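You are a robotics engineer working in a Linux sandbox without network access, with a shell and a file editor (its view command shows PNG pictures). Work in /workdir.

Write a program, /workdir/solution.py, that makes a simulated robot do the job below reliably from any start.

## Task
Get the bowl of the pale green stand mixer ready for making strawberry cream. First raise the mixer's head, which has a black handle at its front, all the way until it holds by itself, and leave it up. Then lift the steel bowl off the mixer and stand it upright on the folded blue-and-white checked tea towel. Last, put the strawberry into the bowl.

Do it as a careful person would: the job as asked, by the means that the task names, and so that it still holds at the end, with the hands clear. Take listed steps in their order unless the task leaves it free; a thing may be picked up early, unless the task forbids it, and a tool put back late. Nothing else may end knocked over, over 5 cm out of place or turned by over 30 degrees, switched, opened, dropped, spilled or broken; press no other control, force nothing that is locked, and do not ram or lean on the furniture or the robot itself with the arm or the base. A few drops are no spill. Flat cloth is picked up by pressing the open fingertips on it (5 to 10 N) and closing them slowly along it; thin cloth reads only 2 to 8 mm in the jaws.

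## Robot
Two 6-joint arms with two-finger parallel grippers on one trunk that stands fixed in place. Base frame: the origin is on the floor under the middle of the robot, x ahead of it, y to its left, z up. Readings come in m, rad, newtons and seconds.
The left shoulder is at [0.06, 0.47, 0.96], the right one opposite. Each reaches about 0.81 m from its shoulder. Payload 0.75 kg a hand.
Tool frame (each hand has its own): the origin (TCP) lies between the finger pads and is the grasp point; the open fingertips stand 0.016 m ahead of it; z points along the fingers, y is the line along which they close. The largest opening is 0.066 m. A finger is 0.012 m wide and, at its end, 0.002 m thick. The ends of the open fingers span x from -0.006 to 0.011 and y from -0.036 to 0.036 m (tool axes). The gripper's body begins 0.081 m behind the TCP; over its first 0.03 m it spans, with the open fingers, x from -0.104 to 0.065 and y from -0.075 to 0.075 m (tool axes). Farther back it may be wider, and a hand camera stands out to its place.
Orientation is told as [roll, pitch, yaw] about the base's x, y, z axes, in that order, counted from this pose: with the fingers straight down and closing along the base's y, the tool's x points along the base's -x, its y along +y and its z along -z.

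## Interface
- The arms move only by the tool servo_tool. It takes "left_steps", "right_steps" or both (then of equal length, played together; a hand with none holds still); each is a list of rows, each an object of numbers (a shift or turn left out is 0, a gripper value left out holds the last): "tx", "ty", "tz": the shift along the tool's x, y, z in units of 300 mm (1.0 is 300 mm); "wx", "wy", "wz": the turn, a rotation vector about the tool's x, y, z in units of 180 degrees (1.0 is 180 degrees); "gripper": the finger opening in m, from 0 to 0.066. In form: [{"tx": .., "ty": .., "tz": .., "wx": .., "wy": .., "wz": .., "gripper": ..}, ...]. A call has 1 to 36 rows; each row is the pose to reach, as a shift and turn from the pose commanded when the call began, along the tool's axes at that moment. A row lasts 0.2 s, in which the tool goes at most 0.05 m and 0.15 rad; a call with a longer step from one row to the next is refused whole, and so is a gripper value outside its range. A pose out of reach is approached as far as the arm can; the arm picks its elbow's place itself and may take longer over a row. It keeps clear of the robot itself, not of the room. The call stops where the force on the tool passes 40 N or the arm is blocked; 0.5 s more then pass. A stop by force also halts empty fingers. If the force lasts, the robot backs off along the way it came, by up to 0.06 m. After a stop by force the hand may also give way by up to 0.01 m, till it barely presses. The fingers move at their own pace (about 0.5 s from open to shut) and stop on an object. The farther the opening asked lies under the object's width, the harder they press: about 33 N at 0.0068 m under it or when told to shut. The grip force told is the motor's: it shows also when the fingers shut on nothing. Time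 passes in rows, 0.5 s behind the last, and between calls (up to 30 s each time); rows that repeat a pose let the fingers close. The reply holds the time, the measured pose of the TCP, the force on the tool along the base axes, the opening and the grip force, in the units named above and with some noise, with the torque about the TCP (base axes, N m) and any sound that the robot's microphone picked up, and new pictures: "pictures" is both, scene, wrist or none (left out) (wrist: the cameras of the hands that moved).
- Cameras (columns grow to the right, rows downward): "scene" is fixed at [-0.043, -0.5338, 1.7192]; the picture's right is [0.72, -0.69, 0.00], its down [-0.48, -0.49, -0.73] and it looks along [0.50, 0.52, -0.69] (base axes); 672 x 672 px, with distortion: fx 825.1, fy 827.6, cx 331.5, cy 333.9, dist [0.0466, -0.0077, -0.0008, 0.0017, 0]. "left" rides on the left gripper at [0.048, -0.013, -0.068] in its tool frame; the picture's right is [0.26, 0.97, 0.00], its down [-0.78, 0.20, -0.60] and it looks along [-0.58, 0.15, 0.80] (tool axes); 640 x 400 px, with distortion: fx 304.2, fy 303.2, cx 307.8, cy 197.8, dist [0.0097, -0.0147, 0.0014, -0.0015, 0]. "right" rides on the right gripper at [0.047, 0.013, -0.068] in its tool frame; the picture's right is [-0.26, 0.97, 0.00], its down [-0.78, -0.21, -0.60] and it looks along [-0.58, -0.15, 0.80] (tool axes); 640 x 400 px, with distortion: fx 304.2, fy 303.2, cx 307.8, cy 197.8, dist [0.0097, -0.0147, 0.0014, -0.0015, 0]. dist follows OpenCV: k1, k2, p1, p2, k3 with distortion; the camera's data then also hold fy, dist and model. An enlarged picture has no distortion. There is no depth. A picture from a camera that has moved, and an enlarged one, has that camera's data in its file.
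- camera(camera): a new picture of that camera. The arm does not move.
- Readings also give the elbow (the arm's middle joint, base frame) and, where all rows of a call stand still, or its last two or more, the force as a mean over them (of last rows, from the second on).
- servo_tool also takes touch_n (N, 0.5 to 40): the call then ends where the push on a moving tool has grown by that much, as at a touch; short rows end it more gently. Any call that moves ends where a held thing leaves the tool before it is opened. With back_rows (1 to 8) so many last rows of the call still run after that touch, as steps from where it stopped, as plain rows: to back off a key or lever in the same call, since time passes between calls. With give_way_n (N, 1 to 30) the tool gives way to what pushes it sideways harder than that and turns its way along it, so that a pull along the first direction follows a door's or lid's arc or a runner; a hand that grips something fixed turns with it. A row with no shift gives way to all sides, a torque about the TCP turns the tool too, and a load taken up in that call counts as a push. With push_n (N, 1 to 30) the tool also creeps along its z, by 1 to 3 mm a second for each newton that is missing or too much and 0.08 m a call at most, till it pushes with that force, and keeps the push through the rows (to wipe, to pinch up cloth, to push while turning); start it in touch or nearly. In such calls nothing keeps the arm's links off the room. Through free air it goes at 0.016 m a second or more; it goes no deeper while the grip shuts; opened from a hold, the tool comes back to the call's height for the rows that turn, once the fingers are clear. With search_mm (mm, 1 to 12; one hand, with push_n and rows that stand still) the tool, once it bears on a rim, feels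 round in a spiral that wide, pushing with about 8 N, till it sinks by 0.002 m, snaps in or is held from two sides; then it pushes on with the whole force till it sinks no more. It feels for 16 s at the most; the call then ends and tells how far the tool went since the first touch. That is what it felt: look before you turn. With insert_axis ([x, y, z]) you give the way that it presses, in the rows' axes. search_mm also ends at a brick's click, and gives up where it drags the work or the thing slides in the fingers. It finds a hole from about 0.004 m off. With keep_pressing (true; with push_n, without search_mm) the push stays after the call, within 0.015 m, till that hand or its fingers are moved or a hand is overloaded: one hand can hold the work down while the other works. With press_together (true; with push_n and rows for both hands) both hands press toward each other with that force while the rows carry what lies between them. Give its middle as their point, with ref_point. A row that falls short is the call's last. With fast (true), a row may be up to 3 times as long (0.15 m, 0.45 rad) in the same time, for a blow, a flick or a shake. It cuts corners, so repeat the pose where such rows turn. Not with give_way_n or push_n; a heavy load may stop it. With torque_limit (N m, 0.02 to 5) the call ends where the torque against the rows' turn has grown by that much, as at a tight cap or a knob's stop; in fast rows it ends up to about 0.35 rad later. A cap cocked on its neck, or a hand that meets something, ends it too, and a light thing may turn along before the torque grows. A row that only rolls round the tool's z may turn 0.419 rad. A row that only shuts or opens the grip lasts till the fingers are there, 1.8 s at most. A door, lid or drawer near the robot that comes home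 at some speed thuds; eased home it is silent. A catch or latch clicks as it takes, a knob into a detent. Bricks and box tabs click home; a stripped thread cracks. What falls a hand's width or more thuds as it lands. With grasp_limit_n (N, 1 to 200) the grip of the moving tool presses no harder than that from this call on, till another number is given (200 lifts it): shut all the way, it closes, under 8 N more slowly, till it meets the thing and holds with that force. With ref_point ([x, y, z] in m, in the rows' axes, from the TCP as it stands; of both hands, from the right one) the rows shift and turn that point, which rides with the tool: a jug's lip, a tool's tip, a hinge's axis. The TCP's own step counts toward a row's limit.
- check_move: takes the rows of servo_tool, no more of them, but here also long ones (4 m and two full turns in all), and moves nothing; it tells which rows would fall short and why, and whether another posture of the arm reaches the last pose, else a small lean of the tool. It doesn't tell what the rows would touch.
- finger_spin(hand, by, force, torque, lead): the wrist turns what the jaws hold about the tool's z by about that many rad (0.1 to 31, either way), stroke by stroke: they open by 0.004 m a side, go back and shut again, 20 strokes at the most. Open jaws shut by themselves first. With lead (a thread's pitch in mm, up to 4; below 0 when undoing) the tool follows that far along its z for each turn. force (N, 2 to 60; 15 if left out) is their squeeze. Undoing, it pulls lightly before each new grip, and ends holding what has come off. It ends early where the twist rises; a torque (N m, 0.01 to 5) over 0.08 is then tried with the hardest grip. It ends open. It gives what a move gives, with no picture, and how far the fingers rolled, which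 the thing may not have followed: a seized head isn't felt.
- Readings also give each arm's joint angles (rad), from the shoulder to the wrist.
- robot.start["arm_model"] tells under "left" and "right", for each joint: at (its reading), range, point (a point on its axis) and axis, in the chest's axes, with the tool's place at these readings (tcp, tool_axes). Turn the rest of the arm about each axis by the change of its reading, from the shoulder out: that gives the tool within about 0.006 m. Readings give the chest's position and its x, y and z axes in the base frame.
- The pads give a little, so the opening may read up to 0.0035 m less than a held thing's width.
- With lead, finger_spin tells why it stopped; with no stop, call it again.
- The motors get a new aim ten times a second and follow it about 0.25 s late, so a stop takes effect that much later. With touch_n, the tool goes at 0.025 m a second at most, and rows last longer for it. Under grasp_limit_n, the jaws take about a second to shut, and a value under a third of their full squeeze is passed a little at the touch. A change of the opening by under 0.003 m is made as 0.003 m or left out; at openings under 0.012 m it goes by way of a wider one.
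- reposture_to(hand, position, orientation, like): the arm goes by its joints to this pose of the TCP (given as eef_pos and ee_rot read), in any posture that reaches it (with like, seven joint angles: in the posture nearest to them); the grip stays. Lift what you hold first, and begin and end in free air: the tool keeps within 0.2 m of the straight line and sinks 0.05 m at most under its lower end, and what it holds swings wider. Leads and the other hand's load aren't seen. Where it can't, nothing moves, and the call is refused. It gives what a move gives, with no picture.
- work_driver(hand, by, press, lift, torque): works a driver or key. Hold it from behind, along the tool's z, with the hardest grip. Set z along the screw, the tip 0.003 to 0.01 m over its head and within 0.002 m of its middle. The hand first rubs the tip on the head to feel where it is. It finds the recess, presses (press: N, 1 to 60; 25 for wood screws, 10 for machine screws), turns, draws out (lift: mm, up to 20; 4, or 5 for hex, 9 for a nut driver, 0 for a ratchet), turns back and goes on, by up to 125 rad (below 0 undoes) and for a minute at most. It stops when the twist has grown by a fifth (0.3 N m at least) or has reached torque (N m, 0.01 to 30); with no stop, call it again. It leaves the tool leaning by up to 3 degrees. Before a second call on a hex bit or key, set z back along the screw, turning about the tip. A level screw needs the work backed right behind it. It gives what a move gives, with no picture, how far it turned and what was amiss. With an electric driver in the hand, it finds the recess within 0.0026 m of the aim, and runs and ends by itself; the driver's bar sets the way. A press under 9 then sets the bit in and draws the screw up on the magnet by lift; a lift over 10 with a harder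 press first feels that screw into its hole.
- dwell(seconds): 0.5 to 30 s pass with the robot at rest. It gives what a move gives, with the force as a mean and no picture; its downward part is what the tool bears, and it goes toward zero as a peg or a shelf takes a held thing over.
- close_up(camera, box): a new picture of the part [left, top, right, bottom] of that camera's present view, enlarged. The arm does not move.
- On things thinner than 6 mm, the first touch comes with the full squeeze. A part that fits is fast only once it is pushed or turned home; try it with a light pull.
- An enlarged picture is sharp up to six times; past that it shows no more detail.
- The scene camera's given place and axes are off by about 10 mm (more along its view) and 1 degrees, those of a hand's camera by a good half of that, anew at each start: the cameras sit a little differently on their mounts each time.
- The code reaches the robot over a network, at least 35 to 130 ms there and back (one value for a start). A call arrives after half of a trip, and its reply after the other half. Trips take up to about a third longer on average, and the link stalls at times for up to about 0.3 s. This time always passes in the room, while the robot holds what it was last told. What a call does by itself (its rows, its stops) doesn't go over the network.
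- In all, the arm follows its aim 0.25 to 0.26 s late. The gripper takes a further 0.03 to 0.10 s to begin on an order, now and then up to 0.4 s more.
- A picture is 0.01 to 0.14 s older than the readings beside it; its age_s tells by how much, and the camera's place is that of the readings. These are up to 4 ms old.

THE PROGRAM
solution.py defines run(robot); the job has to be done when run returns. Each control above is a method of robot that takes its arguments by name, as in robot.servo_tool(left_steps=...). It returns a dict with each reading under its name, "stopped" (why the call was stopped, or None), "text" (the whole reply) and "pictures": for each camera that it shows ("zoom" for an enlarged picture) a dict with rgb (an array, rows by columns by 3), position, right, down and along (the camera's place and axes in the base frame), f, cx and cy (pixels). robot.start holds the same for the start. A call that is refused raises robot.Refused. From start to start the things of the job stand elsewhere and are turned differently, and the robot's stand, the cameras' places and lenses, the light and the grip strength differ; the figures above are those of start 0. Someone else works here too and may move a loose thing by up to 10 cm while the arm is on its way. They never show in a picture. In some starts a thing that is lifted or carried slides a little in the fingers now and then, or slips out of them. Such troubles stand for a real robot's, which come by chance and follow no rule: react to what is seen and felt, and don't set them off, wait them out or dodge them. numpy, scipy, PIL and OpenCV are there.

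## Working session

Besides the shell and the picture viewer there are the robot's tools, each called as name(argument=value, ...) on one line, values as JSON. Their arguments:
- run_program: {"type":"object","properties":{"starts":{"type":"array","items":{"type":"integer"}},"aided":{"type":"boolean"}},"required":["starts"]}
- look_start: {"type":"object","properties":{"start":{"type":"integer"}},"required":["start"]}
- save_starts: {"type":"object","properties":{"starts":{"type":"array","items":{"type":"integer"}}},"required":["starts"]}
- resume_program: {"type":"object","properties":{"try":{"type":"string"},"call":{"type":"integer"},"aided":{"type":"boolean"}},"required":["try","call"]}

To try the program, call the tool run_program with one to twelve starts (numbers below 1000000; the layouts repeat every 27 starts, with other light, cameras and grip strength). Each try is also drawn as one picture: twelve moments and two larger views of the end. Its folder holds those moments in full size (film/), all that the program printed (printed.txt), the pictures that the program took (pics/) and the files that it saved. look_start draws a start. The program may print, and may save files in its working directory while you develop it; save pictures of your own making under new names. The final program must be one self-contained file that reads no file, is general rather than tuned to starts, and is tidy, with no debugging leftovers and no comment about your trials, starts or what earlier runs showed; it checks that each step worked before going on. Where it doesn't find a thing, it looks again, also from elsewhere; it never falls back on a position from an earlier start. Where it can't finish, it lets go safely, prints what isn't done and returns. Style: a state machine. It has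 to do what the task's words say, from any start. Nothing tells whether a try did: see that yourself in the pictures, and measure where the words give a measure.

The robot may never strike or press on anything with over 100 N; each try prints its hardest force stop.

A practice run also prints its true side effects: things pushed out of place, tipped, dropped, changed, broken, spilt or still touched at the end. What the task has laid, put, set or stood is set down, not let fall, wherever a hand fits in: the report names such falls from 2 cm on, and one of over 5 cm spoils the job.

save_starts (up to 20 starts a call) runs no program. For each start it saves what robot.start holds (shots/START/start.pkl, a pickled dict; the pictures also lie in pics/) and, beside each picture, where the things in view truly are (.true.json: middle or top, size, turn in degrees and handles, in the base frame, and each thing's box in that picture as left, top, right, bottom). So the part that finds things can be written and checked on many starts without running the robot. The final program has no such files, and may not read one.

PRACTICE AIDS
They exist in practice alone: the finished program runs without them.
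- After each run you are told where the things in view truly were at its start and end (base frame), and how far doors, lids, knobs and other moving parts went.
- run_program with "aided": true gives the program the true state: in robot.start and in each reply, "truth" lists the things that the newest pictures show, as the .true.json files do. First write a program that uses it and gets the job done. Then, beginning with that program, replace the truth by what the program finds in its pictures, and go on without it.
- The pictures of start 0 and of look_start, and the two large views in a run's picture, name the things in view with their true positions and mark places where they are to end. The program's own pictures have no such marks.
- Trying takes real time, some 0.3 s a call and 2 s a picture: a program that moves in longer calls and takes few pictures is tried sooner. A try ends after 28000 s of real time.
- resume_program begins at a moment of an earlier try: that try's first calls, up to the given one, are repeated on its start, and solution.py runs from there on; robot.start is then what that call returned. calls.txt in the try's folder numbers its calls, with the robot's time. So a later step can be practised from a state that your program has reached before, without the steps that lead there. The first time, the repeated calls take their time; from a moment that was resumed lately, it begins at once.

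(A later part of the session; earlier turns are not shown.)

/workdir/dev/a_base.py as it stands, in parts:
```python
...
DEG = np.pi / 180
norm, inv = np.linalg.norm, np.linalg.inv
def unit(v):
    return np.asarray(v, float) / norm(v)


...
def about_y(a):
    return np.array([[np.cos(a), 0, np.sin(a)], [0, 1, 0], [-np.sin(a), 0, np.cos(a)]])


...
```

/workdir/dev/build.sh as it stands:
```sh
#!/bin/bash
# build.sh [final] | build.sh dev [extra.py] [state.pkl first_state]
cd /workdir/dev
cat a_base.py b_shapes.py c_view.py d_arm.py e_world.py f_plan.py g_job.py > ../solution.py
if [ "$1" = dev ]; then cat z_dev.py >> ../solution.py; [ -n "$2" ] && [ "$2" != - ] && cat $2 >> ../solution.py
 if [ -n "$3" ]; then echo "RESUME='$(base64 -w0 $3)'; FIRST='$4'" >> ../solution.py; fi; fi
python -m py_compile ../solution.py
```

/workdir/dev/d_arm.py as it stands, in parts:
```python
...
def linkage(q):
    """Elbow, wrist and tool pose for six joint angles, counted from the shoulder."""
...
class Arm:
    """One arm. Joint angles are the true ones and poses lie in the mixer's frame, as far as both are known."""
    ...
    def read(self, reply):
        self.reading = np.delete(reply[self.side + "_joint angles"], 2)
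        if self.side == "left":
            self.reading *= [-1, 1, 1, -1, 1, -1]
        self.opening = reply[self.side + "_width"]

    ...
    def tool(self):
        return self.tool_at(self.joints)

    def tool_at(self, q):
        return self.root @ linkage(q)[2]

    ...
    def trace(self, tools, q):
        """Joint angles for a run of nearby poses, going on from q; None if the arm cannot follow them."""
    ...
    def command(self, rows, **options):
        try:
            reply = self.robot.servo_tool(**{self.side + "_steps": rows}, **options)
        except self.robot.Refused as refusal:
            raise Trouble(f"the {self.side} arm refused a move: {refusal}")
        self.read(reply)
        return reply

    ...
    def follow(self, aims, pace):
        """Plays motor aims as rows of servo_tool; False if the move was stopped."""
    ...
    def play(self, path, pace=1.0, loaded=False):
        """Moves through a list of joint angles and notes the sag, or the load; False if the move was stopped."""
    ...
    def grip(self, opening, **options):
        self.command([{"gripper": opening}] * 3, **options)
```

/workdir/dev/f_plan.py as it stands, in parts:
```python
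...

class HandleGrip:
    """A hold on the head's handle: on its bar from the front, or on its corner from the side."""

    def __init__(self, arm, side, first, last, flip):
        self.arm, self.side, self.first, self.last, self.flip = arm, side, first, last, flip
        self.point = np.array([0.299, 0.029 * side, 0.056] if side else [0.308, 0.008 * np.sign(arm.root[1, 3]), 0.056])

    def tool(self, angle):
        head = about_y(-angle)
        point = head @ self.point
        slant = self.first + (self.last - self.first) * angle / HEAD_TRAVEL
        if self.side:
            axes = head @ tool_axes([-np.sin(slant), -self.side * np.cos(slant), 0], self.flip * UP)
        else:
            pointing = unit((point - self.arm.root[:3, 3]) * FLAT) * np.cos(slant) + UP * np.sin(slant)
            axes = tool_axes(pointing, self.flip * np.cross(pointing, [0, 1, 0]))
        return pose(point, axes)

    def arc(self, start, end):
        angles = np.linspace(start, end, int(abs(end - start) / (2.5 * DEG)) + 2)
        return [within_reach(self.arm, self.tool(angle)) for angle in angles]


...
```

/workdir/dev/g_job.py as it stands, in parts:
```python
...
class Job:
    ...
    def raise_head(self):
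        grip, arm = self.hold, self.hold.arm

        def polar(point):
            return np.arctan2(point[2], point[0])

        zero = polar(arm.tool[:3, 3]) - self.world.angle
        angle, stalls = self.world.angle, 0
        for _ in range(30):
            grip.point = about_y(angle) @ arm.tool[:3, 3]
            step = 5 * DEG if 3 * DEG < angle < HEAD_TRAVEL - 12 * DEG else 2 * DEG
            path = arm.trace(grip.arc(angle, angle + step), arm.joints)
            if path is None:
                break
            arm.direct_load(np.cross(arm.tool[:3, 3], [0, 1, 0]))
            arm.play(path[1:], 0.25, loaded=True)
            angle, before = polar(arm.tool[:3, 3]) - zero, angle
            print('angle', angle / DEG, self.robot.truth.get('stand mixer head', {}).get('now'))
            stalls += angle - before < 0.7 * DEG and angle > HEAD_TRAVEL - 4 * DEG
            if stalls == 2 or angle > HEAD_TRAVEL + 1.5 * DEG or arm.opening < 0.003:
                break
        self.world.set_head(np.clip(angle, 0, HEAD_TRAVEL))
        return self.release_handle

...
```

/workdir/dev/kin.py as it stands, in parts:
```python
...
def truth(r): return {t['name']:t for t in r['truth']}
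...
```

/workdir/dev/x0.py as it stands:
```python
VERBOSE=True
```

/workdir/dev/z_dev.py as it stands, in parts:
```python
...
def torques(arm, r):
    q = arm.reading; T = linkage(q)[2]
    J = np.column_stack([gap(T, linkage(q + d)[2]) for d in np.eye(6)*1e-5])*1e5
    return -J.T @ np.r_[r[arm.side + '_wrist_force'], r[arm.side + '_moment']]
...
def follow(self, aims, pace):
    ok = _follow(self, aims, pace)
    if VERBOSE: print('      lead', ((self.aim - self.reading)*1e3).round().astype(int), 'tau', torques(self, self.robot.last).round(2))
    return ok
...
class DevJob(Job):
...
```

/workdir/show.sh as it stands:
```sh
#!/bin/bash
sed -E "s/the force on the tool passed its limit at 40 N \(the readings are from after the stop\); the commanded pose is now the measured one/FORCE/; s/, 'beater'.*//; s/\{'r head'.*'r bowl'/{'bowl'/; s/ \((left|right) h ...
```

```bash
cd /workdir && tail -n +2 runs/012_start11/printed.txt | cut -c1-170
```

```text
there t 3.8 q [0.213 1.689] lead [ 5. 14.] Frad 3.9 Fperp 4.9 tau2 2.2 tau3 1.88  []
out t 6.0 q [0.356 1.4  ] lead [ 3. -4.] Frad -18.0 Fperp 4.7 tau2 2.34 tau3 -1.93  []
dwell t 8.5 q [0.36  1.393] lead [-1.  3.] Frad -16.2 Fperp 4.9 tau2 2.45 tau3 -1.56  []
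dwell t 11.1 q [0.361 1.391] lead [-2.  5.] Frad -13.3 Fperp 3.8 tau2 1.9 tau3 -1.33  []
dwell t 13.6 q [0.361 1.389] lead [-2.  7.] Frad -10.8 Fperp 3.8 tau2 1.89 tau3 -0.9  []
dwell t 16.2 q [0.363 1.389] lead [-4.  7.] Frad -9.4 Fperp 3.7 tau2 1.84 tau3 -0.69  []
out 1.1 t 17.8 q [0.408 1.293] lead [-1. -1.] Frad -19.4 Fperp 5.4 tau2 2.77 tau3 -1.7  []
out 1.0 t 19.5 q [0.454 1.194] lead [-1.  1.] Frad -21.1 Fperp 4.6 tau2 2.47 tau3 -1.83  []
out 0.9 t 21.1 q [0.506 1.094] lead [-3.  3.] Frad -23.7 Fperp 4.4 tau2 2.38 tau3 -1.94  []
out 0.8 t 22.8 q [0.555 0.991] lead [-4.  8.] Frad -25.7 Fperp 4.8 tau2 2.66 tau3 -1.7  []
out 0.7 t 24.4 q [0.604 0.899] lead [-4.  5.] Frad -27.2 Fperp 4.8 tau2 2.73 tau3 -1.49  []
out 0.6 t 26.0 q [0.658 0.787] lead [-8. 14.] Frad -30.2 Fperp 5.3 tau2 3.07 tau3 -1.14  []
out 0.5 t 27.5 q [0.705 0.693] lead [-9. 17.] Frad -32.1 Fperp 4.9 tau2 2.9 tau3 -0.96  []
out 0.4 t 29.1 q [0.759 0.588] lead [-14.  25.] Frad -33.3 Fperp 4.5 tau2 2.68 tau3 -0.64  []
out 0.3 t 30.7 q [0.813 0.475] lead [-23.  46.] Frad -31.4 Fperp 5.2 tau2 3.11 tau3 0.22  []
in 0.4 t 32.0 q [0.763 0.614] lead [-60.  42.] Frad 36.4 Fperp -7.2 tau2 -4.28 tau3 0.17  []
in 0.6 t 33.6 q [0.649 0.806] lead [-55.  32.] Frad 31.1 Fperp -8.4 tau2 -4.87 tau3 0.42  []
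in 0.9 t 35.5 q [0.496 1.107] lead [-47.  21.] Frad 24.6 Fperp -8.6 tau2 -4.68 tau3 0.97  []
elbow 0.8 t 37.1 q [0.497 0.998] lead [-34.   5.] Frad -8.7 Fperp -4.6 tau2 -2.56 tau3 -2.3  []
shoulder 0.8 t 38.9 q [0.538 0.997] lead [-3. 15.] Frad 1.3 Fperp 3.5 tau2 1.94 tau3 1.11  []
elbow 0.7 t 41.0 q [0.543 0.895] lead [-38.   8.] Frad -9.7 Fperp -4.5 tau2 -2.55 tau3 -2.27  []
shoulder 0.7 t 42.9 q [0.592 0.89 ] lead [-7. 19.] Frad -12.1 Fperp 4.5 tau2 2.56 tau3 0.01  []
elbow 0.6 t 44.9 q [0.599 0.787] lead [-40.  16.] Frad -12.7 Fperp -4.5 tau2 -2.63 tau3 -2.42  []
shoulder 0.6 t 46.6 q [0.644 0.778] lead [-9. 23.] Frad -20.4 Fperp 4.3 tau2 2.48 tau3 -0.55  []
elbow 0.5 t 48.6 q [0.654 0.682] lead [-43.  21.] Frad -10.3 Fperp -3.6 tau2 -2.14 tau3 -1.81  []
shoulder 0.5 t 50.4 q [0.696 0.672] lead [-11.  24.] Frad -31.7 Fperp 3.6 tau2 2.15 tau3 -1.2  []
elbow 0.4 t 52.1 q [0.71  0.581] lead [-47.  22.] Frad -8.3 Fperp -5.0 tau2 -2.95 tau3 -1.94  []
shoulder 0.4 t 53.7 q [0.756 0.555] lead [-21.  40.] Frad -32.7 Fperp 4.7 tau2 2.81 tau3 -0.38  []
elbow 0.3 t 55.5 q [0.782 0.454] lead [-59.  49.] Frad -5.6 Fperp -3.8 tau2 -2.28 tau3 -1.35  []
shoulder 0.3 t 56.6 q [0.819 0.391] lead [-34.  77.] Frad -1.9 Fperp 4.9 tau2 2.93 tau3 1.4  []
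in t 61.2 q [0.504 1.096] lead [-47.  21.] Frad 26.7 Fperp -7.4 tau2 -4.03 tau3 1.53  []
slow 0.85 t 73.8 q [0.51  1.052] lead [-0.  1.] Frad -25.0 Fperp 3.2 tau2 1.76 tau3 -2.28  []
slow 0.8 t 81.5 q [0.557 0.988] lead [-3.  9.] Frad -25.6 Fperp 4.6 tau2 2.56 tau3 -1.72  []
slow 0.75 t 87.3 q [0.579 0.946] lead [-3.  9.] Frad -15.9 Fperp 4.4 tau2 2.5 tau3 -0.53  []
slow 0.7 t 93.9 q [0.606 0.897] lead [-5.  8.] Frad -27.9 Fperp 3.8 tau2 2.19 tau3 -1.82  []
slow 0.65 t 100.6 q [0.628 0.845] lead [-4.  9.] Frad -28.6 Fperp 4.1 tau2 2.33 tau3 -1.61  []
slow 0.6 t 107.2 q [0.656 0.792] lead [-6. 13.] Frad -30.6 Fperp 3.2 tau2 1.83 tau3 -1.82  []
slow 0.55 t 113.4 q [0.681 0.744] lead [-8. 15.] Frad -29.3 Fperp 5.0 tau2 2.9 tau3 -0.97  []
slow 0.5 t 119.7 q [0.703 0.691] lead [-7. 20.] Frad -17.3 Fperp 3.2 tau2 1.86 tau3 -0.37  []
```

```bash
cd /workdir/dev && python - <<'E'
s=open('f_plan.py').read()
s=s.replace('''class HandleGrip:''','''def rocked(start, goal):
    """A short reach with a nearly straight arm, in which elbow and shoulder take turns and the wrist makes up for it.

    Moving together, their friction would read as a collision.
    """
    stages = np.linspace(start, goal, int(abs(goal[2] - start[2]) / 0.05) + 2)
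    back = (stages[1][1] - start[1] + 0.005) * np.array([0, -1, 0, 0, 4 * np.cos(goal[3]), 0])
    return [q for stage in stages[1:] for q in (stage + back, stage + [0, 0, 0.005, 0, 0, 0])]


class HandleGrip:''')
open('f_plan.py','w').write(s)
s=open('g_job.py').read()
s=s.replace('''            arm.play(path[1:], 0.25, loaded=True)
''','''            if path[-1][2] < min(1.1, path[0][2] - 0.03) and not grip.side:
                arm.play(rocked(arm.joints, path[-1]), 0.12, loaded=True)
            else:
                arm.play(path[1:], 0.25, loaded=True)
''')
open('g_job.py','w').write(s)
s=open('z_dev.py').read()
s=s.replace("if VERBOSE: print('      lead', ((self.aim - self.reading)*1e3).round().astype(int), 'tau', torques(self, self.robot.last).round(2))","if VERBOSE: print('      lead', ((self.aim - self.reading)*1e3).round().astype(int), 'sag', (self.sag*1e3).round().astype(int), [l for l in self.robot.last['text'].split('\\n') if l.startswith('stops')])")
open('z_dev.py','w').write(s)
E
cat > /workdir/s2.sh <<'E'
#!/bin/bash
# condensed: one line per call
/workdir/show.sh $1 ${2:-170} | sed -E "s/\['stopped in row ([0-9]+): FORCE'\]/STOP\1/" | paste -sd' ' | sed -E 's/ +(#|==|look#)/\n\1/g; s/ +/ /g; s/([0-9]\.[0-9]{2})[0-9]{5,}/\1/g'
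E
chmod +x /workdir/s2.sh; ./build.sh dev x0.py
```

```text
(no output)
```

run_program(starts=[1,11], aided=true)

```text
start 1: the program ran to its end; ended at 91 s after 47 calls; force stops 18, the hardest at 40 N; side effects: mixer head was not taken as far as it goes; picture: runs/013_start1/film.png
truly, at the start (base frame, m): stand mixer head middle [0.64, 0.261, 1.036], turned to -0.0 degrees (shut 0.0, open 50.0); mixer bowl middle [0.658, 0.18, 0.866], turned 0.0 degrees; folded tea towel middle [0.42, 0.3, 0.758], turned 0.0 degrees; hulled strawberry middle [0.474, -0.026, 0.768], turned -145.0 degrees
truly, at the end (base frame, m): stand mixer head middle [0.64, 0.266, 1.046], turned to 5.0 degrees (shut 0.0, open 50.0); mixer bowl middle [0.658, 0.18, 0.866], turned 0.0 degrees; folded tea towel middle [0.42, 0.3, 0.758], turned 0.0 degrees; hulled strawberry middle [0.474, -0.026, 0.768], turned -145.0 degrees; stand mixer beater middle [0.64, 0.172, 0.899], turned to 0.0 degrees (shut 0.0, open 180.0); stand mixer speed dial middle [0.713, 0.34, 1.042], turned to 0.0 degrees (shut 0.0, open 120.0); stand mixer middle [0.64, 0.25, 0.862], turned 0.0 degrees
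truly, parts that move: stand mixer head turns from 0 (shut) to 50 (open) degrees: -0 at the start, -0 to 5 on the way, 5 at the end; stand mixer beater turns from 0 (shut) to 180 (open) degrees: 0 at the start, 0 to 0 on the way, 0 at the end; stand mixer speed dial turns from 0 (shut) to 120 (open) degrees: 0 at the start, 0 to 0 on the way, 0 at the end
; the commanded pose is now the measured one'] p [295 -30  81] q [-0.84  0.73  1.12  1.81  0.9  -0.48]
      lead [0 0 0 0 0 0] sag [ -3 -20   5  -4   1  -7] ['stops so far: 20, the hardest at 40 N']
angle 5.022091823628181 4.8
   #41 t=83 l rows=14 F=[-0.3, 0.6, -0.8] w=0.0107 g=32.8 ['stopped in row 10 (left hand): the force on the tool passed its limit at 40 N (the readings are from after the stop); the commanded pose is now the measured one'] p [295 -30  81] q [-0.84  0.73  1.12  1.81  0.9  -0.49]
      lead [0 0 0 0 0 0] sag [ -3 -20   5  -4   1  -7] ['stops so far: 21, the hardest at 40 N']
angle 5.06944110974889 5.0
   #42 t=85 l rows=14 F=[0.7, 1.0, -0.8] w=0.0107 g=32.1 ['stopped in row 7 (left hand): the force on the tool passed its limit at 40 N (the readings are from after the stop); the commanded pose is now the measured one'] p [295 -30  82] q [-0.84  0.73  1.12  1.81  0.9  -0.49]
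      lead [0 0 0 0 0 0] sag [ -3 -20   5  -4   1  -7] ['stops so far: 22, the hardest at 40 N']
angle 5.197697272649549 5.0
== release_handle call 42 cpu 5 {'r head': (5.0, [0.64, 0.266, 1.046], None), 'r bowl': (None, [0.658, 0.18, 0.866], 0), ' towel': (None, [0.42, 0.3, 0.758], 0), 'wberry': (None, [0.474, -0.026, 0.768], 0), 'beater': (0.0, [0.64, 0.172, 0.9], None), 'd dial': (0.0, [0.713, 0.34, 1.042], None), ' mixer': (None, [0.64, 0.25, 0.862], 0), ' table': (None, [0.75, 0.248, 0.375], 0)}
   #43 t=86 l rows=1 F=[12.1, -11.6, -1.1] w=0.0107 g=32.9 p [295 -30  82] q [-0.84  0.73  1.12  1.81  0.9  -0.49]
      lead [ -3 -20   5  -2   1  -7] sag [ -3 -20   5  -4   1  -7] ['stops so far: 22, the hardest at 40 N']
   #44 t=87 l rows=3 F=[12.2, -11.4, -1.2] w=0.0237 g=0.2 p [295 -31  81] q [-0.84  0.73  1.12  1.81  0.9  -0.5 ]
   #45 t=89 l rows=6 F=[11.5, -14.3, -2.9] w=0.0237 g=0.1 p [ 294 -123  105] q [-0.98  0.49  1.47  1.82  1.03 -0.56]
      lead [ -3 -23   6  -9   4   6] sag [ -3 -20   5  -4   1  -7] ['stops so far: 22, the hardest at 40 N']
   #46 t=90 l rows=3 F=[8.2, -9.9, -3.9] w=0.0655 g=0.0 p [ 294 -124  105] q [-0.98  0.48  1.47  1.82  1.03 -0.56]
== check_head call 46 cpu 5 {'r head': (5.0, [0.64, 0.266, 1.046], None), 'r bowl': (None, [0.658, 0.18, 0.866], 0), ' towel': (None, [0.42, 0.3, 0.758], 0), 'wberry': (None, [0.474, -0.026, 0.768], 0), 'beater': (0.0, [0.64, 0.172, 0.899], None), 'd dial': (0.0, [0.713, 0.34, 1.042], None), ' mixer': (None, [0.64, 0.25, 0.862], 0), ' table': (None, [0.75, 0.248, 0.375], 0)}
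seen angle 7.0538474733432315

start 11: the program ran to its end; ended at 110 s after 39 calls; force stops 1, the hardest at 40 N; side effects: none; picture: runs/013_start11/film.png
truly, at the start (base frame, m): stand mixer head middle [0.708, -0.056, 1.036], turned to -0.0 degrees (shut 0.0, open 50.0); mixer bowl middle [0.663, -0.126, 0.866], turned -45.0 degrees; folded tea towel middle [0.58, 0.127, 0.758], turned -45.0 degrees; hulled strawberry middle [0.421, -0.133, 0.768], turned -112.0 degrees
truly, at the end (base frame, m): stand mixer head middle [0.762, -0.001, 1.109], turned to 46.2 degrees (shut 0.0, open 50.0); mixer bowl middle [0.664, -0.126, 0.866], turned -45.0 degrees; folded tea towel middle [0.58, 0.127, 0.758], turned -45.0 degrees; hulled strawberry middle [0.421, -0.133, 0.768], turned -112.0 degrees; stand mixer beater middle [0.644, -0.12, 1.06], turned to 0.1 degrees (shut 0.0, open 180.0); stand mixer middle [0.7, -0.064, 0.862], turned -45.0 degrees
truly, parts that move: stand mixer head turns from 0 (shut) to 50 (open) degrees: -0 at the start, -0 to 46.2 on the way, 46.2 at the end; stand mixer beater turns from 0 (shut) to 180 (open) degrees: 0 at the start, 0 to 0.1 on the way, 0.1 at the end; stand mixer speed dial turns from 0 (shut) to 120 (open) degrees: 0 at the start, 0 to 0 on the way, 0 at the end
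  0.61 -0.1  -0.04 -1.41]
      lead [0 0 0 0 0 0] sag [  1 -11   0 -32  -5  37] ['stops so far: 1, the hardest at 40 N']
angle 47.35108729721451 45.6
   #31 t=97 r rows=36 F=[14.5, 13.1, 1.3] w=0.0059 g=23.5 p [156 -12 257] q [ 0.57  0.81  0.54 -0.04 -0.01 -1.46]
   #32 t=101 r rows=18 F=[-6.0, -5.3, 2.7] w=0.0059 g=24.0 p [154 -10 259] q [ 0.56  0.84  0.53 -0.03 -0.13 -1.46]
      lead [  9  13   6  -2 -12  -7] sag [  1 -11   0 -32  -5  37] ['stops so far: 1, the hardest at 40 N']
angle 48.54377451236535 46.1
   #33 t=102 r rows=2 F=[-6.1, -6.2, -1.8] w=0.0059 g=23.8 p [154 -11 260] q [ 0.57  0.85  0.52  0.   -0.15 -1.49]
      lead [  4   7 -10 -31 -15  23] sag [  1 -11   0 -32  -5  37] ['stops so far: 1, the hardest at 40 N']
angle 48.63085269300205 46.2
   #34 t=102 r rows=1 F=[-18.2, -18.8, -7.4] w=0.0059 g=23.6 p [154 -11 260] q [ 0.56  0.85  0.52 -0.03 -0.15 -1.45]
      lead [  9   2  -7   3 -17 -17] sag [  1 -11   0 -32  -5  37] ['stops so far: 1, the hardest at 40 N']
angle 48.664681545757745 46.2
== release_handle call 34 cpu 5 {'r head': (46.2, [0.762, -0.001, 1.109], None), 'r bowl': (None, [0.664, -0.126, 0.866], 0), ' towel': (None, [0.58, 0.127, 0.758], 0), 'wberry': (None, [0.421, -0.133, 0.768], 0), 'beater': (0.1, [0.644, -0.12, 1.06], None), 'd dial': (0.0, [0.812, -0.055, 1.038], None), ' mixer': (None, [0.7, -0.064, 0.862], 0), ' table': (None, [0.776, -0.143, 0.375], 0)}
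   #35 t=103 r rows=1 F=[-7.1, -6.5, -6.0] w=0.0059 g=23.8 p [154 -12 259] q [ 0.56  0.85  0.53 -0.07 -0.15 -1.4 ]
      lead [ 1 -8 -7  8  0 -6] sag [  1 -11   0 -32  -5  37] ['stops so far: 1, the hardest at 40 N']
   #36 t=105 r rows=3 F=[4.3, 3.1, 1.4] w=0.0241 g=0.1 p [154 -11 260] q [ 0.56  0.85  0.53 -0.05 -0.16 -1.42]
   #37 t=108 r rows=12 F=[18.9, 14.2, 3.1] w=0.0241 g=0.2 p [238 -33 251] q [ 0.57  0.41  1.31 -0.03 -0.48 -1.47]
      lead [  0 -23   4  -3  -6   6] sag [  1 -11   0 -32  -5  37] ['stops so far: 1, the hardest at 40 N']
   #38 t=110 r rows=3 F=[2.1, 0.6, -0.4] w=0.0653 g=0.2 p [238 -32 251] q [ 0.57  0.41  1.31 -0.02 -0.48 -1.47]
== check_head call 38 cpu 5 {'r head': (46.2, [0.762, -0.001, 1.109], None), 'r bowl': (None, [0.664, -0.126, 0.866], 0), ' towel': (None, [0.58, 0.127, 0.758], 0), 'wberry': (None, [0.421, -0.133, 0.768], 0), 'beater': (0.1, [0.644, -0.12, 1.06], None), 'd dial': (0.0, [0.812, -0.055, 1.038], None), ' mixer': (None, [0.7, -0.064, 0.862], 0), ' table': (None, [0.776, -0.143, 0.375], 0)}
seen angle 45.996663800920146
```

```bash
cd /workdir && ./s2.sh 013_start1 | sed -n '/raise_head/,$p' | cut -c1-200; ./s2.sh 013_start11 | sed -n '/raise_head/,$p' | tail -n 19 | cut -c1-200
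```

```text
== raise_head call 12 cpu 4 {'bowl': (None, [0.658, 0.18, 0.866], 0), ' towel': (None, [0.42, 0.3, 0.758], 0), 'wberry': (None, [0.474, -0.026, 0.768], 0)
#13 t=23 l rows=4 F=[0.4, -3.0, -8.8] w=0.0107 g=33.3 p [301 -30 56] q [-0.84 0.76 1.15 1.84 0.88 -0.44] lead [ 1 -45 -4 -5 2 -24] sag [ -3 -20 5 -4 1 -7] [] angle 0.20 -0.0
#14 t=24 l rows=2 F=[-8.2, 7.7, -11.8] w=0.0107 g=33.1 p [300 -30 57] q [-0.84 0.76 1.14 1.82 0.88 -0.44] lead [ 3 -56 0 18 11 -26] sag [ -3 -20 5 -4 1 -7] [] angle 0.46 0.3
#15 t=25 l rows=1 F=[14.7, -19.4, -10.7] w=0.0107 g=33.4 p [300 -30 57] q [-0.84 0.75 1.14 1.82 0.88 -0.44] lead [ 6 -66 8 26 11 -23] sag [ -3 -20 5 -4 1 -7] [] angle 0.46 0.3
#16 t=26 l rows=2 F=[15.1, -21.3, -13.5] w=0.0107 g=32.7 p [300 -30 58] q [-0.84 0.75 1.14 1.83 0.88 -0.45] lead [ 8 -77 2 21 12 -14] sag [ -3 -20 5 -4 1 -7] [] angle 0.60 0.5
#17 t=27 l rows=2 F=[-0.5, -4.3, -17.0] w=0.0107 g=33.2 p [300 -30 58] q [-0.84 0.75 1.14 1.83 0.88 -0.45] lead [ 9 -87 -7 20 10 -12] sag [ -3 -20 5 -4 1 -7] [] angle 0.69 0.6
#18 t=28 l rows=2 F=[-0.5, -4.5, -21.6] w=0.0107 g=33.6 p [300 -30 59] q [-0.84 0.75 1.14 1.83 0.89 -0.45] lead [ 11 -99 -9 29 8 -16] sag [ -3 -20 5 -4 1 -7] [] angle 0.84 0.9
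#19 t=29 l rows=2 F=[6.4, -12.9, -22.9] w=0.0107 g=33.3 p [301 -31 62] q [-0.84 0.75 1.13 1.84 0.89 -0.46] lead [ 16 -110 -10 26 5 -10] sag [ -3 -20 5 -4 1 -7] [] angle 1.37 1.3
#20 t=30 l rows=2 F=[-1.6, -6.4, -26.4] w=0.0107 g=33.0 p [300 -30 65] q [-0.84 0.75 1.13 1.83 0.9 -0.46] lead [ 16 -121 -13 24 3 -11] sag [ -3 -20 5 -4 1 -7] [] angle 1.85 2.0
#21 t=31 l rows=2 F=[-3.2, 2.8, -1.6] w=0.0107 g=32.5 ['stopped in row 2: the arm was blocked; the commanded pose is now the measured one'] p [298 -30 67] q [-0.84 0 lead [0 0 0 0 0 0] sag [ -3 -20 5 
#22 t=34 l rows=12 F=[2.6, -2.3, -0.6] w=0.0107 g=33.0 STOP11 p [299 -30 68] q [-0.84 0.75 1.12 1.82 0.9 -0.47] lead [0 0 0 0 0 0] sag [ -3 -20 5 -4 1 -7] ['stops so far: 2, the hardest at 40 N'] angl
#23 t=37 l rows=12 F=[-2.9, 2.9, -1.1] w=0.0107 g=32.5 STOP10 p [298 -30 69] q [-0.84 0.75 1.12 1.82 0.9 -0.47] lead [0 0 0 0 0 0] sag [ -3 -20 5 -4 1 -7] ['stops so far: 3, the hardest at 40 N'] angl
#24 t=39 l rows=12 F=[1.9, -1.9, -0.9] w=0.0107 g=33.1 ['stopped in row 12: the arm was blocked; the commanded pose is now the measured one'] p [298 -30 70] q [-0.84 lead [0 0 0 0 0 0] sag [ -3 -20 5 
#25 t=42 l rows=12 F=[1.8, -2.6, -0.5] w=0.0107 g=32.4 STOP10 p [298 -30 70] q [-0.84 0.75 1.12 1.82 0.9 -0.48] lead [0 0 0 0 0 0] sag [ -3 -20 5 -4 1 -7] ['stops so far: 5, the hardest at 40 N'] angl
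#26 t=44 l rows=12 F=[2.6, -2.7, -0.4] w=0.0107 g=33.1 STOP8 p [298 -30 70] q [-0.84 0.75 1.12 1.82 0.9 -0.48] lead [0 0 0 0 0 0] sag [ -3 -20 5 -4 1 -7] ['stops so far: 6, the hardest at 40 N'] angle
#27 t=47 l rows=12 F=[0.2, -1.4, -0.4] w=0.0107 g=33.3 STOP11 p [298 -30 71] q [-0.84 0.75 1.12 1.81 0.9 -0.48] lead [0 0 0 0 0 0] sag [ -3 -20 5 -4 1 -7] ['stops so far: 7, the hardest at 40 N'] angl
#28 t=49 l rows=14 F=[2.0, -2.2, -1.0] w=0.0107 g=33.0 STOP10 p [297 -30 70] q [-0.84 0.75 1.13 1.82 0.9 -0.48] lead [0 0 0 0 0 0] sag [ -3 -20 5 -4 1 -7] ['stops so far: 8, the hardest at 40 N'] angl
#29 t=52 l rows=12 F=[4.0, -2.8, -1.0] w=0.0107 g=32.7 STOP9 p [297 -30 71] q [-0.84 0.74 1.13 1.82 0.9 -0.48] lead [0 0 0 0 0 0] sag [ -3 -20 5 -4 1 -7] ['stops so far: 9, the hardest at 40 N'] angle
#30 t=54 l rows=14 F=[2.9, -2.6, -0.9] w=0.0107 g=33.0 STOP10 p [298 -30 70] q [-0.84 0.74 1.13 1.82 0.89 -0.48] lead [0 0 0 0 0 0] sag [ -3 -20 5 -4 1 -7] ['stops so far: 10, the hardest at 40 N'] an
#31 t=57 l rows=12 F=[3.3, -2.3, -0.3] w=0.0107 g=33.2 STOP8 p [298 -30 70] q [-0.84 0.74 1.13 1.82 0.89 -0.48] lead [0 0 0 0 0 0] sag [ -3 -20 5 -4 1 -7] ['stops so far: 11, the hardest at 40 N'] ang
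#32 t=59 l rows=12 F=[3.7, -3.3, -0.5] w=0.0107 g=33.0 STOP9 p [298 -30 70] q [-0.84 0.74 1.13 1.82 0.89 -0.48] lead [0 0 0 0 0 0] sag [ -3 -20 5 -4 1 -7] ['stops so far: 12, the hardest at 40 N'] ang
#33 t=61 l rows=12 F=[4.1, -4.6, -0.8] w=0.0107 g=33.1 STOP8 p [297 -30 71] q [-0.84 0.74 1.13 1.82 0.89 -0.49] lead [0 0 0 0 0 0] sag [ -3 -20 5 -4 1 -7] ['stops so far: 13, the hardest at 40 N'] ang
#34 t=64 l rows=14 F=[3.3, -2.0, 0.1] w=0.0107 g=32.8 STOP10 p [297 -30 71] q [-0.84 0.74 1.13 1.82 0.89 -0.49] lead [0 0 0 0 0 0] sag [ -3 -20 5 -4 1 -7] ['stops so far: 14, the hardest at 40 N'] ang
#35 t=66 l rows=14 F=[1.4, -1.5, -1.6] w=0.0107 g=33.1 STOP10 p [297 -30 72] q [-0.84 0.74 1.13 1.82 0.89 -0.49] lead [0 0 0 0 0 0] sag [ -3 -20 5 -4 1 -7] ['stops so far: 15, the hardest at 40 N'] an
#36 t=69 l rows=14 F=[-0.6, 0.1, 0.1] w=0.0107 g=33.2 STOP11 p [297 -30 73] q [-0.84 0.74 1.13 1.82 0.89 -0.49] lead [0 0 0 0 0 0] sag [ -3 -20 5 -4 1 -7] ['stops so far: 16, the hardest at 40 N'] ang
#37 t=72 l rows=14 F=[1.2, -1.6, 0.1] w=0.0107 g=32.6 STOP11 p [297 -30 74] q [-0.84 0.74 1.13 1.82 0.89 -0.49] lead [0 0 0 0 0 0] sag [ -3 -20 5 -4 1 -7] ['stops so far: 17, the hardest at 40 N'] ang
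#38 t=74 l rows=14 F=[-1.6, 1.4, -0.6] w=0.0107 g=32.5 ['stopped in row 12: the arm was blocked; the commanded pose is now the measured one'] p [296 -30 77] q [-0.84 lead [0 0 0 0 0 0] sag [ -3 -20 5 
#39 t=78 l rows=14 F=[-0.9, 0.9, 0.2] w=0.0107 g=32.7 ['stopped in row 12: the arm was blocked; the commanded pose is now the measured one'] p [296 -30 81] q [-0.84 lead [0 0 0 0 0 0] sag [ -3 -20 5 -
#40 t=80 l rows=14 F=[0.3, -0.3, 0.1] w=0.0107 g=33.1 STOP11 p [295 -30 81] q [-0.84 0.73 1.12 1.81 0.9 -0.48] lead [0 0 0 0 0 0] sag [ -3 -20 5 -4 1 -7] ['stops so far: 20, the hardest at 40 N'] angl
#41 t=83 l rows=14 F=[-0.3, 0.6, -0.8] w=0.0107 g=32.8 STOP10 p [295 -30 81] q [-0.84 0.73 1.12 1.81 0.9 -0.49] lead [0 0 0 0 0 0] sag [ -3 -20 5 -4 1 -7] ['stops so far: 21, the hardest at 40 N'] ang
#42 t=85 l rows=14 F=[0.7, 1.0, -0.8] w=0.0107 g=32.1 STOP7 p [295 -30 82] q [-0.84 0.73 1.12 1.81 0.9 -0.49] lead [0 0 0 0 0 0] sag [ -3 -20 5 -4 1 -7] ['stops so far: 22, the hardest at 40 N'] angle
== release_handle call 42 cpu 5 {'bowl': (None, [0.658, 0.18, 0.866], 0), ' towel': (None, [0.42, 0.3, 0.758], 0), 'wberry': (None, [0.474, -0.026, 0.768], 0)
#43 t=86 l rows=1 F=[12.1, -11.6, -1.1] w=0.0107 g=32.9 p [295 -30 82] q [-0.84 0.73 1.12 1.81 0.9 -0.49] lead [ -3 -20 5 -2 1 -7] sag [ -3 -20 5 -4 1 -7] ['stops so far: 22, the hardest at 40 N']
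#44 t=87 l rows=3 F=[12.2, -11.4, -1.2] w=0.0237 g=0.2 p [295 -31 81] q [-0.84 0.73 1.12 1.81 0.9 -0.5 ]
#45 t=89 l rows=6 F=[11.5, -14.3, -2.9] w=0.0237 g=0.1 p [ 294 -123 105] q [-0.98 0.49 1.47 1.82 1.03 -0.56] lead [ -3 -23 6 -9 4 6] sag [ -3 -20 5 -4 1 -7] ['stops so far: 22, the hardest at 40 N']
#46 t=90 l rows=3 F=[8.2, -9.9, -3.9] w=0.0655 g=0.0 p [ 294 -124 105] q [-0.98 0.48 1.47 1.82 1.03 -0.56]
== check_head call 46 cpu 5 {'bowl': (None, [0.658, 0.18, 0.866], 0), ' towel': (None, [0.42, 0.3, 0.758], 0), 'wberry': (None, [0.474, -0.026, 0.768], 0) seen angle 7.05
#22 t=41 r rows=36 F=[-16.9, -14.4, -6.3] w=0.0076 g=23.8 p [201 -10 227] q [ 0.55 0.53 1.06 -0.02 -0.15 -1.5 ]
#23 t=49 r rows=36 F=[-10.7, -9.6, -11.2] w=0.0073 g=24.3 p [191 -11 235] q [ 0.55 0.58 0.99 -0.06 -0.18 -1.46]
#24 t=52 r rows=15 F=[2.1, -1.3, 2.6] w=0.0073 g=24.2 p [188 -10 236] q [ 0.55 0.6 0.98 -0.02 -0.24 -1.49] lead [ 8 -12 14 -12 -26 10] sag [ 1 -11 0 -32 -5 37] [] angle 40.80 40.1
#25 t=60 r rows=36 F=[-14.0, -13.8, -8.2] w=0.0073 g=24.6 p [181 -10 241] q [ 0.55 0.63 0.88 -0.05 -0.12 -1.46]
#26 t=62 r rows=8 F=[3.3, 2.0, 6.3] w=0.0073 g=23.6 p [179 -10 245] q [ 0.55 0.65 0.88 -0.03 -0.22 -1.48] lead [ 10 -8 21 -2 -22 2] sag [ 1 -11 0 -32 -5 37] [] angle 43.12 42.1
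#27 t=70 r rows=36 F=[-18.8, -15.5, -3.4] w=0.0069 g=24.2 p [172 -10 249] q [ 0.56 0.69 0.79 -0.02 -0.14 -1.49]
#28 t=76 r rows=24 F=[-8.3, -5.7, 3.4] w=0.0069 g=24.3 p [169 -10 250] q [ 0.56 0.72 0.76 -0.04 -0.19 -1.46] lead [ 5 -6 27 11 -24 -11] sag [ 1 -11 0 -32 -5 37] [] angle 45.33 43.8
#29 t=84 r rows=36 F=[-11.9, -10.0, -2.8] w=0.0066 g=24.1 p [162 -12 253] q [ 0.56 0.75 0.66 -0.05 -0.06 -1.46]
#30 t=89 r rows=32 F=[-4.5, -5.3, -1.3] w=0.0063 g=24.0 STOP23 p [159 -15 255] q [ 0.57 0.77 0.61 -0.1 -0.04 -1.41] lead [0 0 0 0 0 0] sag [ 1 -11 0 -32 -5 37] ['stops so far: 1, the hardest at 40 N']
#31 t=97 r rows=36 F=[14.5, 13.1, 1.3] w=0.0059 g=23.5 p [156 -12 257] q [ 0.57 0.81 0.54 -0.04 -0.01 -1.46]
#32 t=101 r rows=18 F=[-6.0, -5.3, 2.7] w=0.0059 g=24.0 p [154 -10 259] q [ 0.56 0.84 0.53 -0.03 -0.13 -1.46] lead [ 9 13 6 -2 -12 -7] sag [ 1 -11 0 -32 -5 37] ['stops so far: 1, the hardest at 40 N']
#33 t=102 r rows=2 F=[-6.1, -6.2, -1.8] w=0.0059 g=23.8 p [154 -11 260] q [ 0.57 0.85 0.52 0. -0.15 -1.49] lead [ 4 7 -10 -31 -15 23] sag [ 1 -11 0 -32 -5 37] ['stops so far: 1, the hardest at 40 N'] 
#34 t=102 r rows=1 F=[-18.2, -18.8, -7.4] w=0.0059 g=23.6 p [154 -11 260] q [ 0.56 0.85 0.52 -0.03 -0.15 -1.45] lead [ 9 2 -7 3 -17 -17] sag [ 1 -11 0 -32 -5 37] ['stops so far: 1, the hardest at 40 N
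== release_handle call 34 cpu 5 {'bowl': (None, [0.664, -0.126, 0.866], 0), ' towel': (None, [0.58, 0.127, 0.758], 0), 'wberry': (None, [0.421, -0.133, 0.768], 0)
#35 t=103 r rows=1 F=[-7.1, -6.5, -6.0] w=0.0059 g=23.8 p [154 -12 259] q [ 0.56 0.85 0.53 -0.07 -0.15 -1.4 ] lead [ 1 -8 -7 8 0 -6] sag [ 1 -11 0 -32 -5 37] ['stops so far: 1, the hardest at 40 N']
#36 t=105 r rows=3 F=[4.3, 3.1, 1.4] w=0.0241 g=0.1 p [154 -11 260] q [ 0.56 0.85 0.53 -0.05 -0.16 -1.42]
#37 t=108 r rows=12 F=[18.9, 14.2, 3.1] w=0.0241 g=0.2 p [238 -33 251] q [ 0.57 0.41 1.31 -0.03 -0.48 -1.47] lead [ 0 -23 4 -3 -6 6] sag [ 1 -11 0 -32 -5 37] ['stops so far: 1, the hardest at 40 N']
#38 t=110 r rows=3 F=[2.1, 0.6, -0.4] w=0.0653 g=0.2 p [238 -32 251] q [ 0.57 0.41 1.31 -0.02 -0.48 -1.47]
== check_head call 38 cpu 5 {'bowl': (None, [0.664, -0.126, 0.866], 0), ' towel': (None, [0.58, 0.127, 0.758], 0), 'wberry': (None, [0.421, -0.133, 0.768], 0) seen angle 45.99
```

```bash
cd /workdir/dev && cat > x3.py <<'E'
def raise_head(self):
    grip, arm = self.hold, self.hold.arm
    for k in range(6):
        T = arm.tool; d = T[:3, :3].T @ unit(np.cross(T[:3, 3], [0, 1, 0]))
        rows = [dict(zip(('tx', 'ty', 'tz'), (d*0.012*(i+1)/0.3).tolist())) for i in range(14 if k == 0 or self.robot.last['stopped'] else 5)]
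        arm.command(rows, give_way_n=8, pictures='wrist')
        print(self.robot.truth['stand mixer head']['now'], self.robot.last['left_moment'])
    return None
DevJob.raise_head = raise_head
E
./build.sh dev x3.py ../runs/013_start1/state_012_raise_head.pkl raise_head
```

```text
(no output)
```

resume_program(try="013_start1", call=12, aided=true)

```text
start 1: the program ran to its end; ended at 38 s after 6 calls; force stops 0; side effects: mixer head was not taken as far as it goes; picture: runs/014_start1/film.png
truly, at the start (base frame, m): stand mixer head middle [0.64, 0.261, 1.036], turned to -0.0 degrees (shut 0.0, open 50.0); mixer bowl middle [0.658, 0.18, 0.866], turned 0.0 degrees; folded tea towel middle [0.42, 0.3, 0.758], turned 0.0 degrees; hulled strawberry middle [0.474, -0.026, 0.768], turned -145.0 degrees
truly, at the end (base frame, m): stand mixer head middle [0.64, 0.275, 1.061], turned to 12.3 degrees (shut 0.0, open 50.0); mixer bowl middle [0.658, 0.18, 0.866], turned 0.0 degrees; folded tea towel middle [0.42, 0.3, 0.758], turned 0.0 degrees; hulled strawberry middle [0.474, -0.026, 0.768], turned -145.0 degrees; stand mixer speed dial middle [0.713, 0.348, 1.047], turned to 0.0 degrees (shut 0.0, open 120.0); stand mixer beater middle [0.64, 0.163, 0.927], turned to 0.0 degrees (shut 0.0, open 180.0)
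truly, parts that move: stand mixer head turns from 0 (shut) to 50 (open) degrees: -0 at the start, -0 to 12.3 on the way, 12.3 at the end; stand mixer beater turns from 0 (shut) to 180 (open) degrees: 0 at the start, 0 to 0 on the way, 0 at the end; stand mixer speed dial turns from 0 (shut) to 120 (open) degrees: 0 at the start, 0 to 0 on the way, 0 at the end
== raise_head call 12 cpu 0 {'r head': (-0.0, [0.64, 0.261, 1.036], None), 'r bowl': (None, [0.658, 0.18, 0.866], 0), ' towel': (None, [0.42, 0.3, 0.758], 0), 'wberry': (None, [0.474, -0.026, 0.768], 0), 'beater': (-0.0, [0.64, 0.18, 0.881], None), 'd dial': (0.0, [0.713, 0.335, 1.038], None), ' mixer': (None, [0.64, 0.25, 0.862], 0), ' table': (None, [0.75, 0.248, 0.375], 0)}
   #13 t=24 l rows=14 F=[1.3, -2.2, 0.2] w=0.0118 g=33.2 ['stopped in row 10 (left hand): the arm was blocked; the commanded pose is now the measured one'] p [301 -29  57] q [-0.83  0.74  1.12  1.7   0.83 -0.23]
0.0 [-0.24, -0.26, -0.52]
   #14 t=26 l rows=14 F=[-4.8, 4.9, -1.6] w=0.0133 g=33.0 ['stopped in row 10 (left hand): the arm was blocked; the commanded pose is now the measured one'] p [302 -29  57] q [-0.83  0.73  1.09  1.59  0.81 -0.1 ]
0.2 [-0.24, -0.89, -0.26]
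   #15 t=29 l rows=14 F=[1.0, -0.8, 1.5] w=0.0148 g=32.9 ['stopped in row 10 (left hand): the arm was blocked; the commanded pose is now the measured one'] p [302 -29  61] q [-0.83  0.72  1.06  1.49  0.8   0.03]
0.6 [-0.42, -0.54, -0.28]
   #16 t=32 l rows=14 F=[5.6, -7.1, 3.5] w=0.0181 g=33.4 ['stopped in row 11 (left hand): the arm was blocked; the commanded pose is now the measured one'] p [301 -27  78] q [-0.82  0.73  0.94  1.26  0.84  0.34]
4.1 [-0.15, -0.59, 0.21]
   #17 t=34 l rows=14 F=[5.5, -7.0, 2.6] w=0.0 g=25.6 ['stopped in row 11 (left hand): the arm was blocked; the commanded pose is now the measured one'] p [306 -29  94] q [-0.83  0.73  0.86  1.15  0.87  0.52]
8.4 [-0.15, 0.09, -0.01]
   #18 t=38 l rows=14 F=[-2.1, 0.1, 2.3] w=0.0 g=25.7 ['left hand out of reach, approached as far as the arm can: row 13 (row 13: the arm is stretched; short by 0.007 m and 0.0 rad)'] p [253 -30 257] q [-0.77  0.77  0.24  0.85  1.13  1.09]
12.3 [-0.01, -0.3, -0.11]
```

```bash
cd /workdir/dev && cat > x3.py <<'E'
Arm.command = _command
def raise_head(self):
    grip, arm = self.hold, self.hold.arm
    polar = lambda p: np.arctan2(p[2], p[0])
    zero = polar(arm.tool[:3, 3]); angle = 0; lead = 0.07; out = []
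    for k in range(45):
        grip.point = about_y(angle) @ arm.tool[:3, 3]
        q = arm.trace(grip.arc(angle, angle + 1 * DEG), arm.joints)[-1]
        t = unit(np.cross(arm.tool[:3, 3], [0, 1, 0]))
        rates = np.array([(arm.tool_at(arm.joints + d) - arm.tool)[:3, 3] @ t for d in np.eye(6) * 1e-4])*1e4
        c = rates*np.array([1, 1, .4, 1.5, 1.5, 1]); c /= rates @ c
        base = q - arm.estimate[arm.side] + arm.sag
        dist = lambda a: norm(linkage(a)[2][:3, 3] - linkage(arm.reading)[2][:3, 3])
        a = max((base + c*x for x in np.arange(0, .15, .001) if dist(base + c*x) < lead), key=dist)
        ok = arm.follow(list(np.linspace(arm.aim, a, 20)), 0.3); r = self.robot.last
        angle = polar(arm.tool[:3, 3]) - zero
        print(k, round(r['t']), round(lead*1e3), round(dist(arm.aim)*1e3), 'ang', round(angle/DEG, 1), r['left_wrist_force'], ((arm.aim - arm.reading)*1e3).round().astype(int), (r['stopped'] or '')[:60])
        lead += 0.003 if ok else -0.008
    return None
DevJob.raise_head = raise_head
E
./build.sh dev x3.py ../runs/013_start1/state_012_raise_head.pkl raise_head
```

```text
(no output)
```

resume_program(try="013_start1", call=12, aided=true)

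```text
start 1: the program ran to its end; ended at 76 s after 45 calls; force stops 14, the hardest at 40 N; side effects: mixer head is still touched; mixer head was not taken as far as it goes; picture: runs/015_start1/film.png
truly, at the start (base frame, m): stand mixer head middle [0.64, 0.261, 1.036], turned to -0.0 degrees (shut 0.0, open 50.0); mixer bowl middle [0.658, 0.18, 0.866], turned 0.0 degrees; folded tea towel middle [0.42, 0.3, 0.758], turned 0.0 degrees; hulled strawberry middle [0.474, -0.026, 0.768], turned -145.0 degrees
truly, at the end (base frame, m): stand mixer head middle [0.64, 0.262, 1.039], turned to 1.4 degrees (shut 0.0, open 50.0); mixer bowl middle [0.658, 0.18, 0.866], turned 0.0 degrees; folded tea towel middle [0.42, 0.3, 0.758], turned 0.0 degrees; hulled strawberry middle [0.474, -0.026, 0.768], turned -145.0 degrees; stand mixer beater middle [0.64, 0.178, 0.886], turned to -0.0 degrees (shut 0.0, open 180.0); stand mixer speed dial middle [0.713, 0.336, 1.039], turned to 0.0 degrees (shut 0.0, open 120.0); stand mixer middle [0.64, 0.25, 0.862], turned 0.0 degrees; dining table middle [0.75, 0.248, 0.375], turned 3.0 degrees
truly, parts that move: stand mixer head turns from 0 (shut) to 50 (open) degrees: -0 at the start, -0 to 1.4 on the way, 1.4 at the end; stand mixer beater turns from 0 (shut) to 180 (open) degrees: -0 at the start, -0 to -0 on the way, -0 at the end; stand mixer speed dial turns from 0 (shut) to 120 (open) degrees: 0 at the start, 0 to 0 on the way, 0 at the end
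 -7.6, -15.3] [  2 -56  -5  12  14  -4] 
14 42 46 44 ang 0.7 [20.8, -17.3, -14.0] [  4 -59  -3  14  14  -5] 
15 43 49 48 ang 0.7 [21.5, -20.3, -15.2] [  4 -65  -4  13  14  -6] 
16 44 52 0 ang 0.9 [-1.5, 3.5, -0.4] [0 0 0 0 0 0] stopped in row 1 (left hand): the force on the tool passed i
17 46 44 0 ang 0.8 [-0.6, 3.5, -1.4] [0 0 0 0 0 0] stopped in row 5 (left hand): the force on the tool passed i
18 48 36 36 ang 0.7 [16.0, -11.9, -11.6] [  2 -48  -6   1  12   4] 
19 49 39 38 ang 0.8 [17.5, -12.6, -13.2] [  2 -52  -5   4  14   1] 
20 50 42 42 ang 0.8 [22.4, -17.1, -12.7] [  2 -56  -6   5  15   1] 
21 50 45 45 ang 0.7 [22.1, -18.3, -15.1] [  3 -59  -7   8  16   1] 
22 51 48 47 ang 0.9 [27.7, -25.3, -15.0] [  4 -62  -7   8  17   1] 
23 52 51 0 ang 0.8 [-1.7, 3.6, -1.1] [0 0 0 0 0 0] stopped in row 1 (left hand): the force on the tool passed i
24 54 43 42 ang 0.8 [14.6, -12.0, -14.9] [  3 -56  -7   7  15   1] 
25 55 46 45 ang 0.8 [17.8, -14.2, -15.5] [  3 -60  -7   8  17   1] 
26 56 49 49 ang 0.8 [22.2, -19.8, -16.9] [  4 -63  -8  11  18   1] 
27 57 52 0 ang 1.0 [-2.9, 3.5, -1.8] [0 0 0 0 0 0] stopped in row 1 (left hand): the force on the tool passed i
28 59 44 44 ang 1.0 [22.4, -21.1, -11.9] [  3 -56  -9   8  15   6] 
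29 60 47 0 ang 0.9 [-1.4, 4.1, -1.5] [0 0 0 0 0 0] stopped in row 1 (left hand): the force on the tool passed i
30 61 39 38 ang 0.9 [21.9, -19.3, -11.9] [  1 -50  -8   4  14   9] 
31 62 42 41 ang 0.9 [25.2, -22.1, -13.4] [  2 -55  -6   6  15   6] 
32 63 45 44 ang 0.9 [15.6, -14.0, -15.1] [  3 -59  -6   7  16   6] 
33 64 48 46 ang 1.2 [23.2, -22.3, -14.8] [  4 -61  -7   8  17   6] 
34 65 51 50 ang 1.2 [24.2, -22.9, -16.3] [  4 -66  -8   5  17   7] 
35 66 54 0 ang 1.1 [-2.6, 4.4, -1.3] [0 0 0 0 0 0] stopped in row 1 (left hand): the force on the tool passed i
36 67 46 45 ang 1.1 [16.9, -14.1, -15.6] [  2 -58 -10   6  18   5] 
37 68 49 48 ang 1.1 [19.3, -18.3, -14.6] [  4 -63  -9   8  17   5] 
38 69 52 50 ang 1.3 [23.0, -22.4, -16.6] [  5 -67  -8   8  17   3] 
39 70 55 54 ang 1.3 [16.8, -13.5, -17.2] [  5 -71 -10   7  17   3] 
40 71 58 57 ang 1.4 [20.7, -17.2, -19.3] [  7 -76  -8  10  18  -1] 
41 72 61 0 ang 1.6 [0.7, 1.0, -0.7] [0 0 0 0 0 0] stopped in row 1 (left hand): the force on the tool passed i
42 74 53 0 ang 1.5 [-0.1, 1.0, -1.6] [0 0 0 0 0 0] stopped in row 5 (left hand): the force on the tool passed i
43 76 45 44 ang 1.6 [14.8, -12.4, -14.7] [  3 -59  -7   6  14  -1] 
44 76 48 47 ang 1.6 [19.0, -16.2, -15.7] [  4 -64  -6   8  14   0]
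```

```bash
cd /workdir && tail -n +2 runs/015_start1/printed.txt | head -24 | cut -c1-130
```

```text
0 24 70 67 ang 0.4 [15.2, -17.8, -18.4] [  9 -90  -9  12  14 -13] 
1 24 73 72 ang 0.4 [15.2, -17.8, -20.0] [  9 -98 -10   9  14 -12] 
2 25 76 73 ang 0.8 [7.4, -11.8, -22.6] [ 10 -99  -9  10  15 -12] 
3 26 79 78 ang 0.9 [7.6, -11.8, -23.4] [  11 -105  -11   12   15  -13] 
4 27 82 0 ang 1.0 [-4.1, 5.5, -2.4] [0 0 0 0 0 0] stopped in row 1 (left hand): the force on the tool passed i
5 29 74 0 ang 0.7 [-3.0, 3.3, -1.1] [0 0 0 0 0 0] stopped in row 7 (left hand): the force on the tool passed i
6 32 66 0 ang 0.7 [-2.5, 4.9, -1.2] [0 0 0 0 0 0] stopped in row 7 (left hand): the force on the tool passed i
7 34 58 0 ang 0.6 [-2.1, 3.8, -1.1] [0 0 0 0 0 0] stopped in row 6 (left hand): the force on the tool passed i
8 36 50 0 ang 0.5 [-2.3, 3.4, -1.3] [0 0 0 0 0 0] stopped in row 5 (left hand): the force on the tool passed i
9 37 42 0 ang 0.6 [-2.9, 4.9, -0.7] [0 0 0 0 0 0] stopped in row 4 (left hand): the force on the tool passed i
10 39 34 34 ang 0.5 [16.2, -16.8, -12.1] [  2 -47  -4   0   9   3] 
11 40 37 37 ang 0.5 [18.8, -16.9, -12.6] [  1 -50  -4   3  11   3] 
12 41 40 40 ang 0.5 [16.9, -13.8, -13.3] [  2 -54  -4   4  14   1] 
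13 42 43 42 ang 0.5 [11.7, -7.6, -15.3] [  2 -56  -5  12  14  -4] 
14 42 46 44 ang 0.7 [20.8, -17.3, -14.0] [  4 -59  -3  14  14  -5] 
15 43 49 48 ang 0.7 [21.5, -20.3, -15.2] [  4 -65  -4  13  14  -6] 
16 44 52 0 ang 0.9 [-1.5, 3.5, -0.4] [0 0 0 0 0 0] stopped in row 1 (left hand): the force on the tool passed i
17 46 44 0 ang 0.8 [-0.6, 3.5, -1.4] [0 0 0 0 0 0] stopped in row 5 (left hand): the force on the tool passed i
18 48 36 36 ang 0.7 [16.0, -11.9, -11.6] [  2 -48  -6   1  12   4] 
19 49 39 38 ang 0.8 [17.5, -12.6, -13.2] [  2 -52  -5   4  14   1] 
20 50 42 42 ang 0.8 [22.4, -17.1, -12.7] [  2 -56  -6   5  15   1] 
21 50 45 45 ang 0.7 [22.1, -18.3, -15.1] [  3 -59  -7   8  16   1] 
22 51 48 47 ang 0.9 [27.7, -25.3, -15.0] [  4 -62  -7   8  17   1] 
23 52 51 0 ang 0.8 [-1.7, 3.6, -1.1] [0 0 0 0 0 0] stopped in row 1 (left hand): the force on the tool passed i
```

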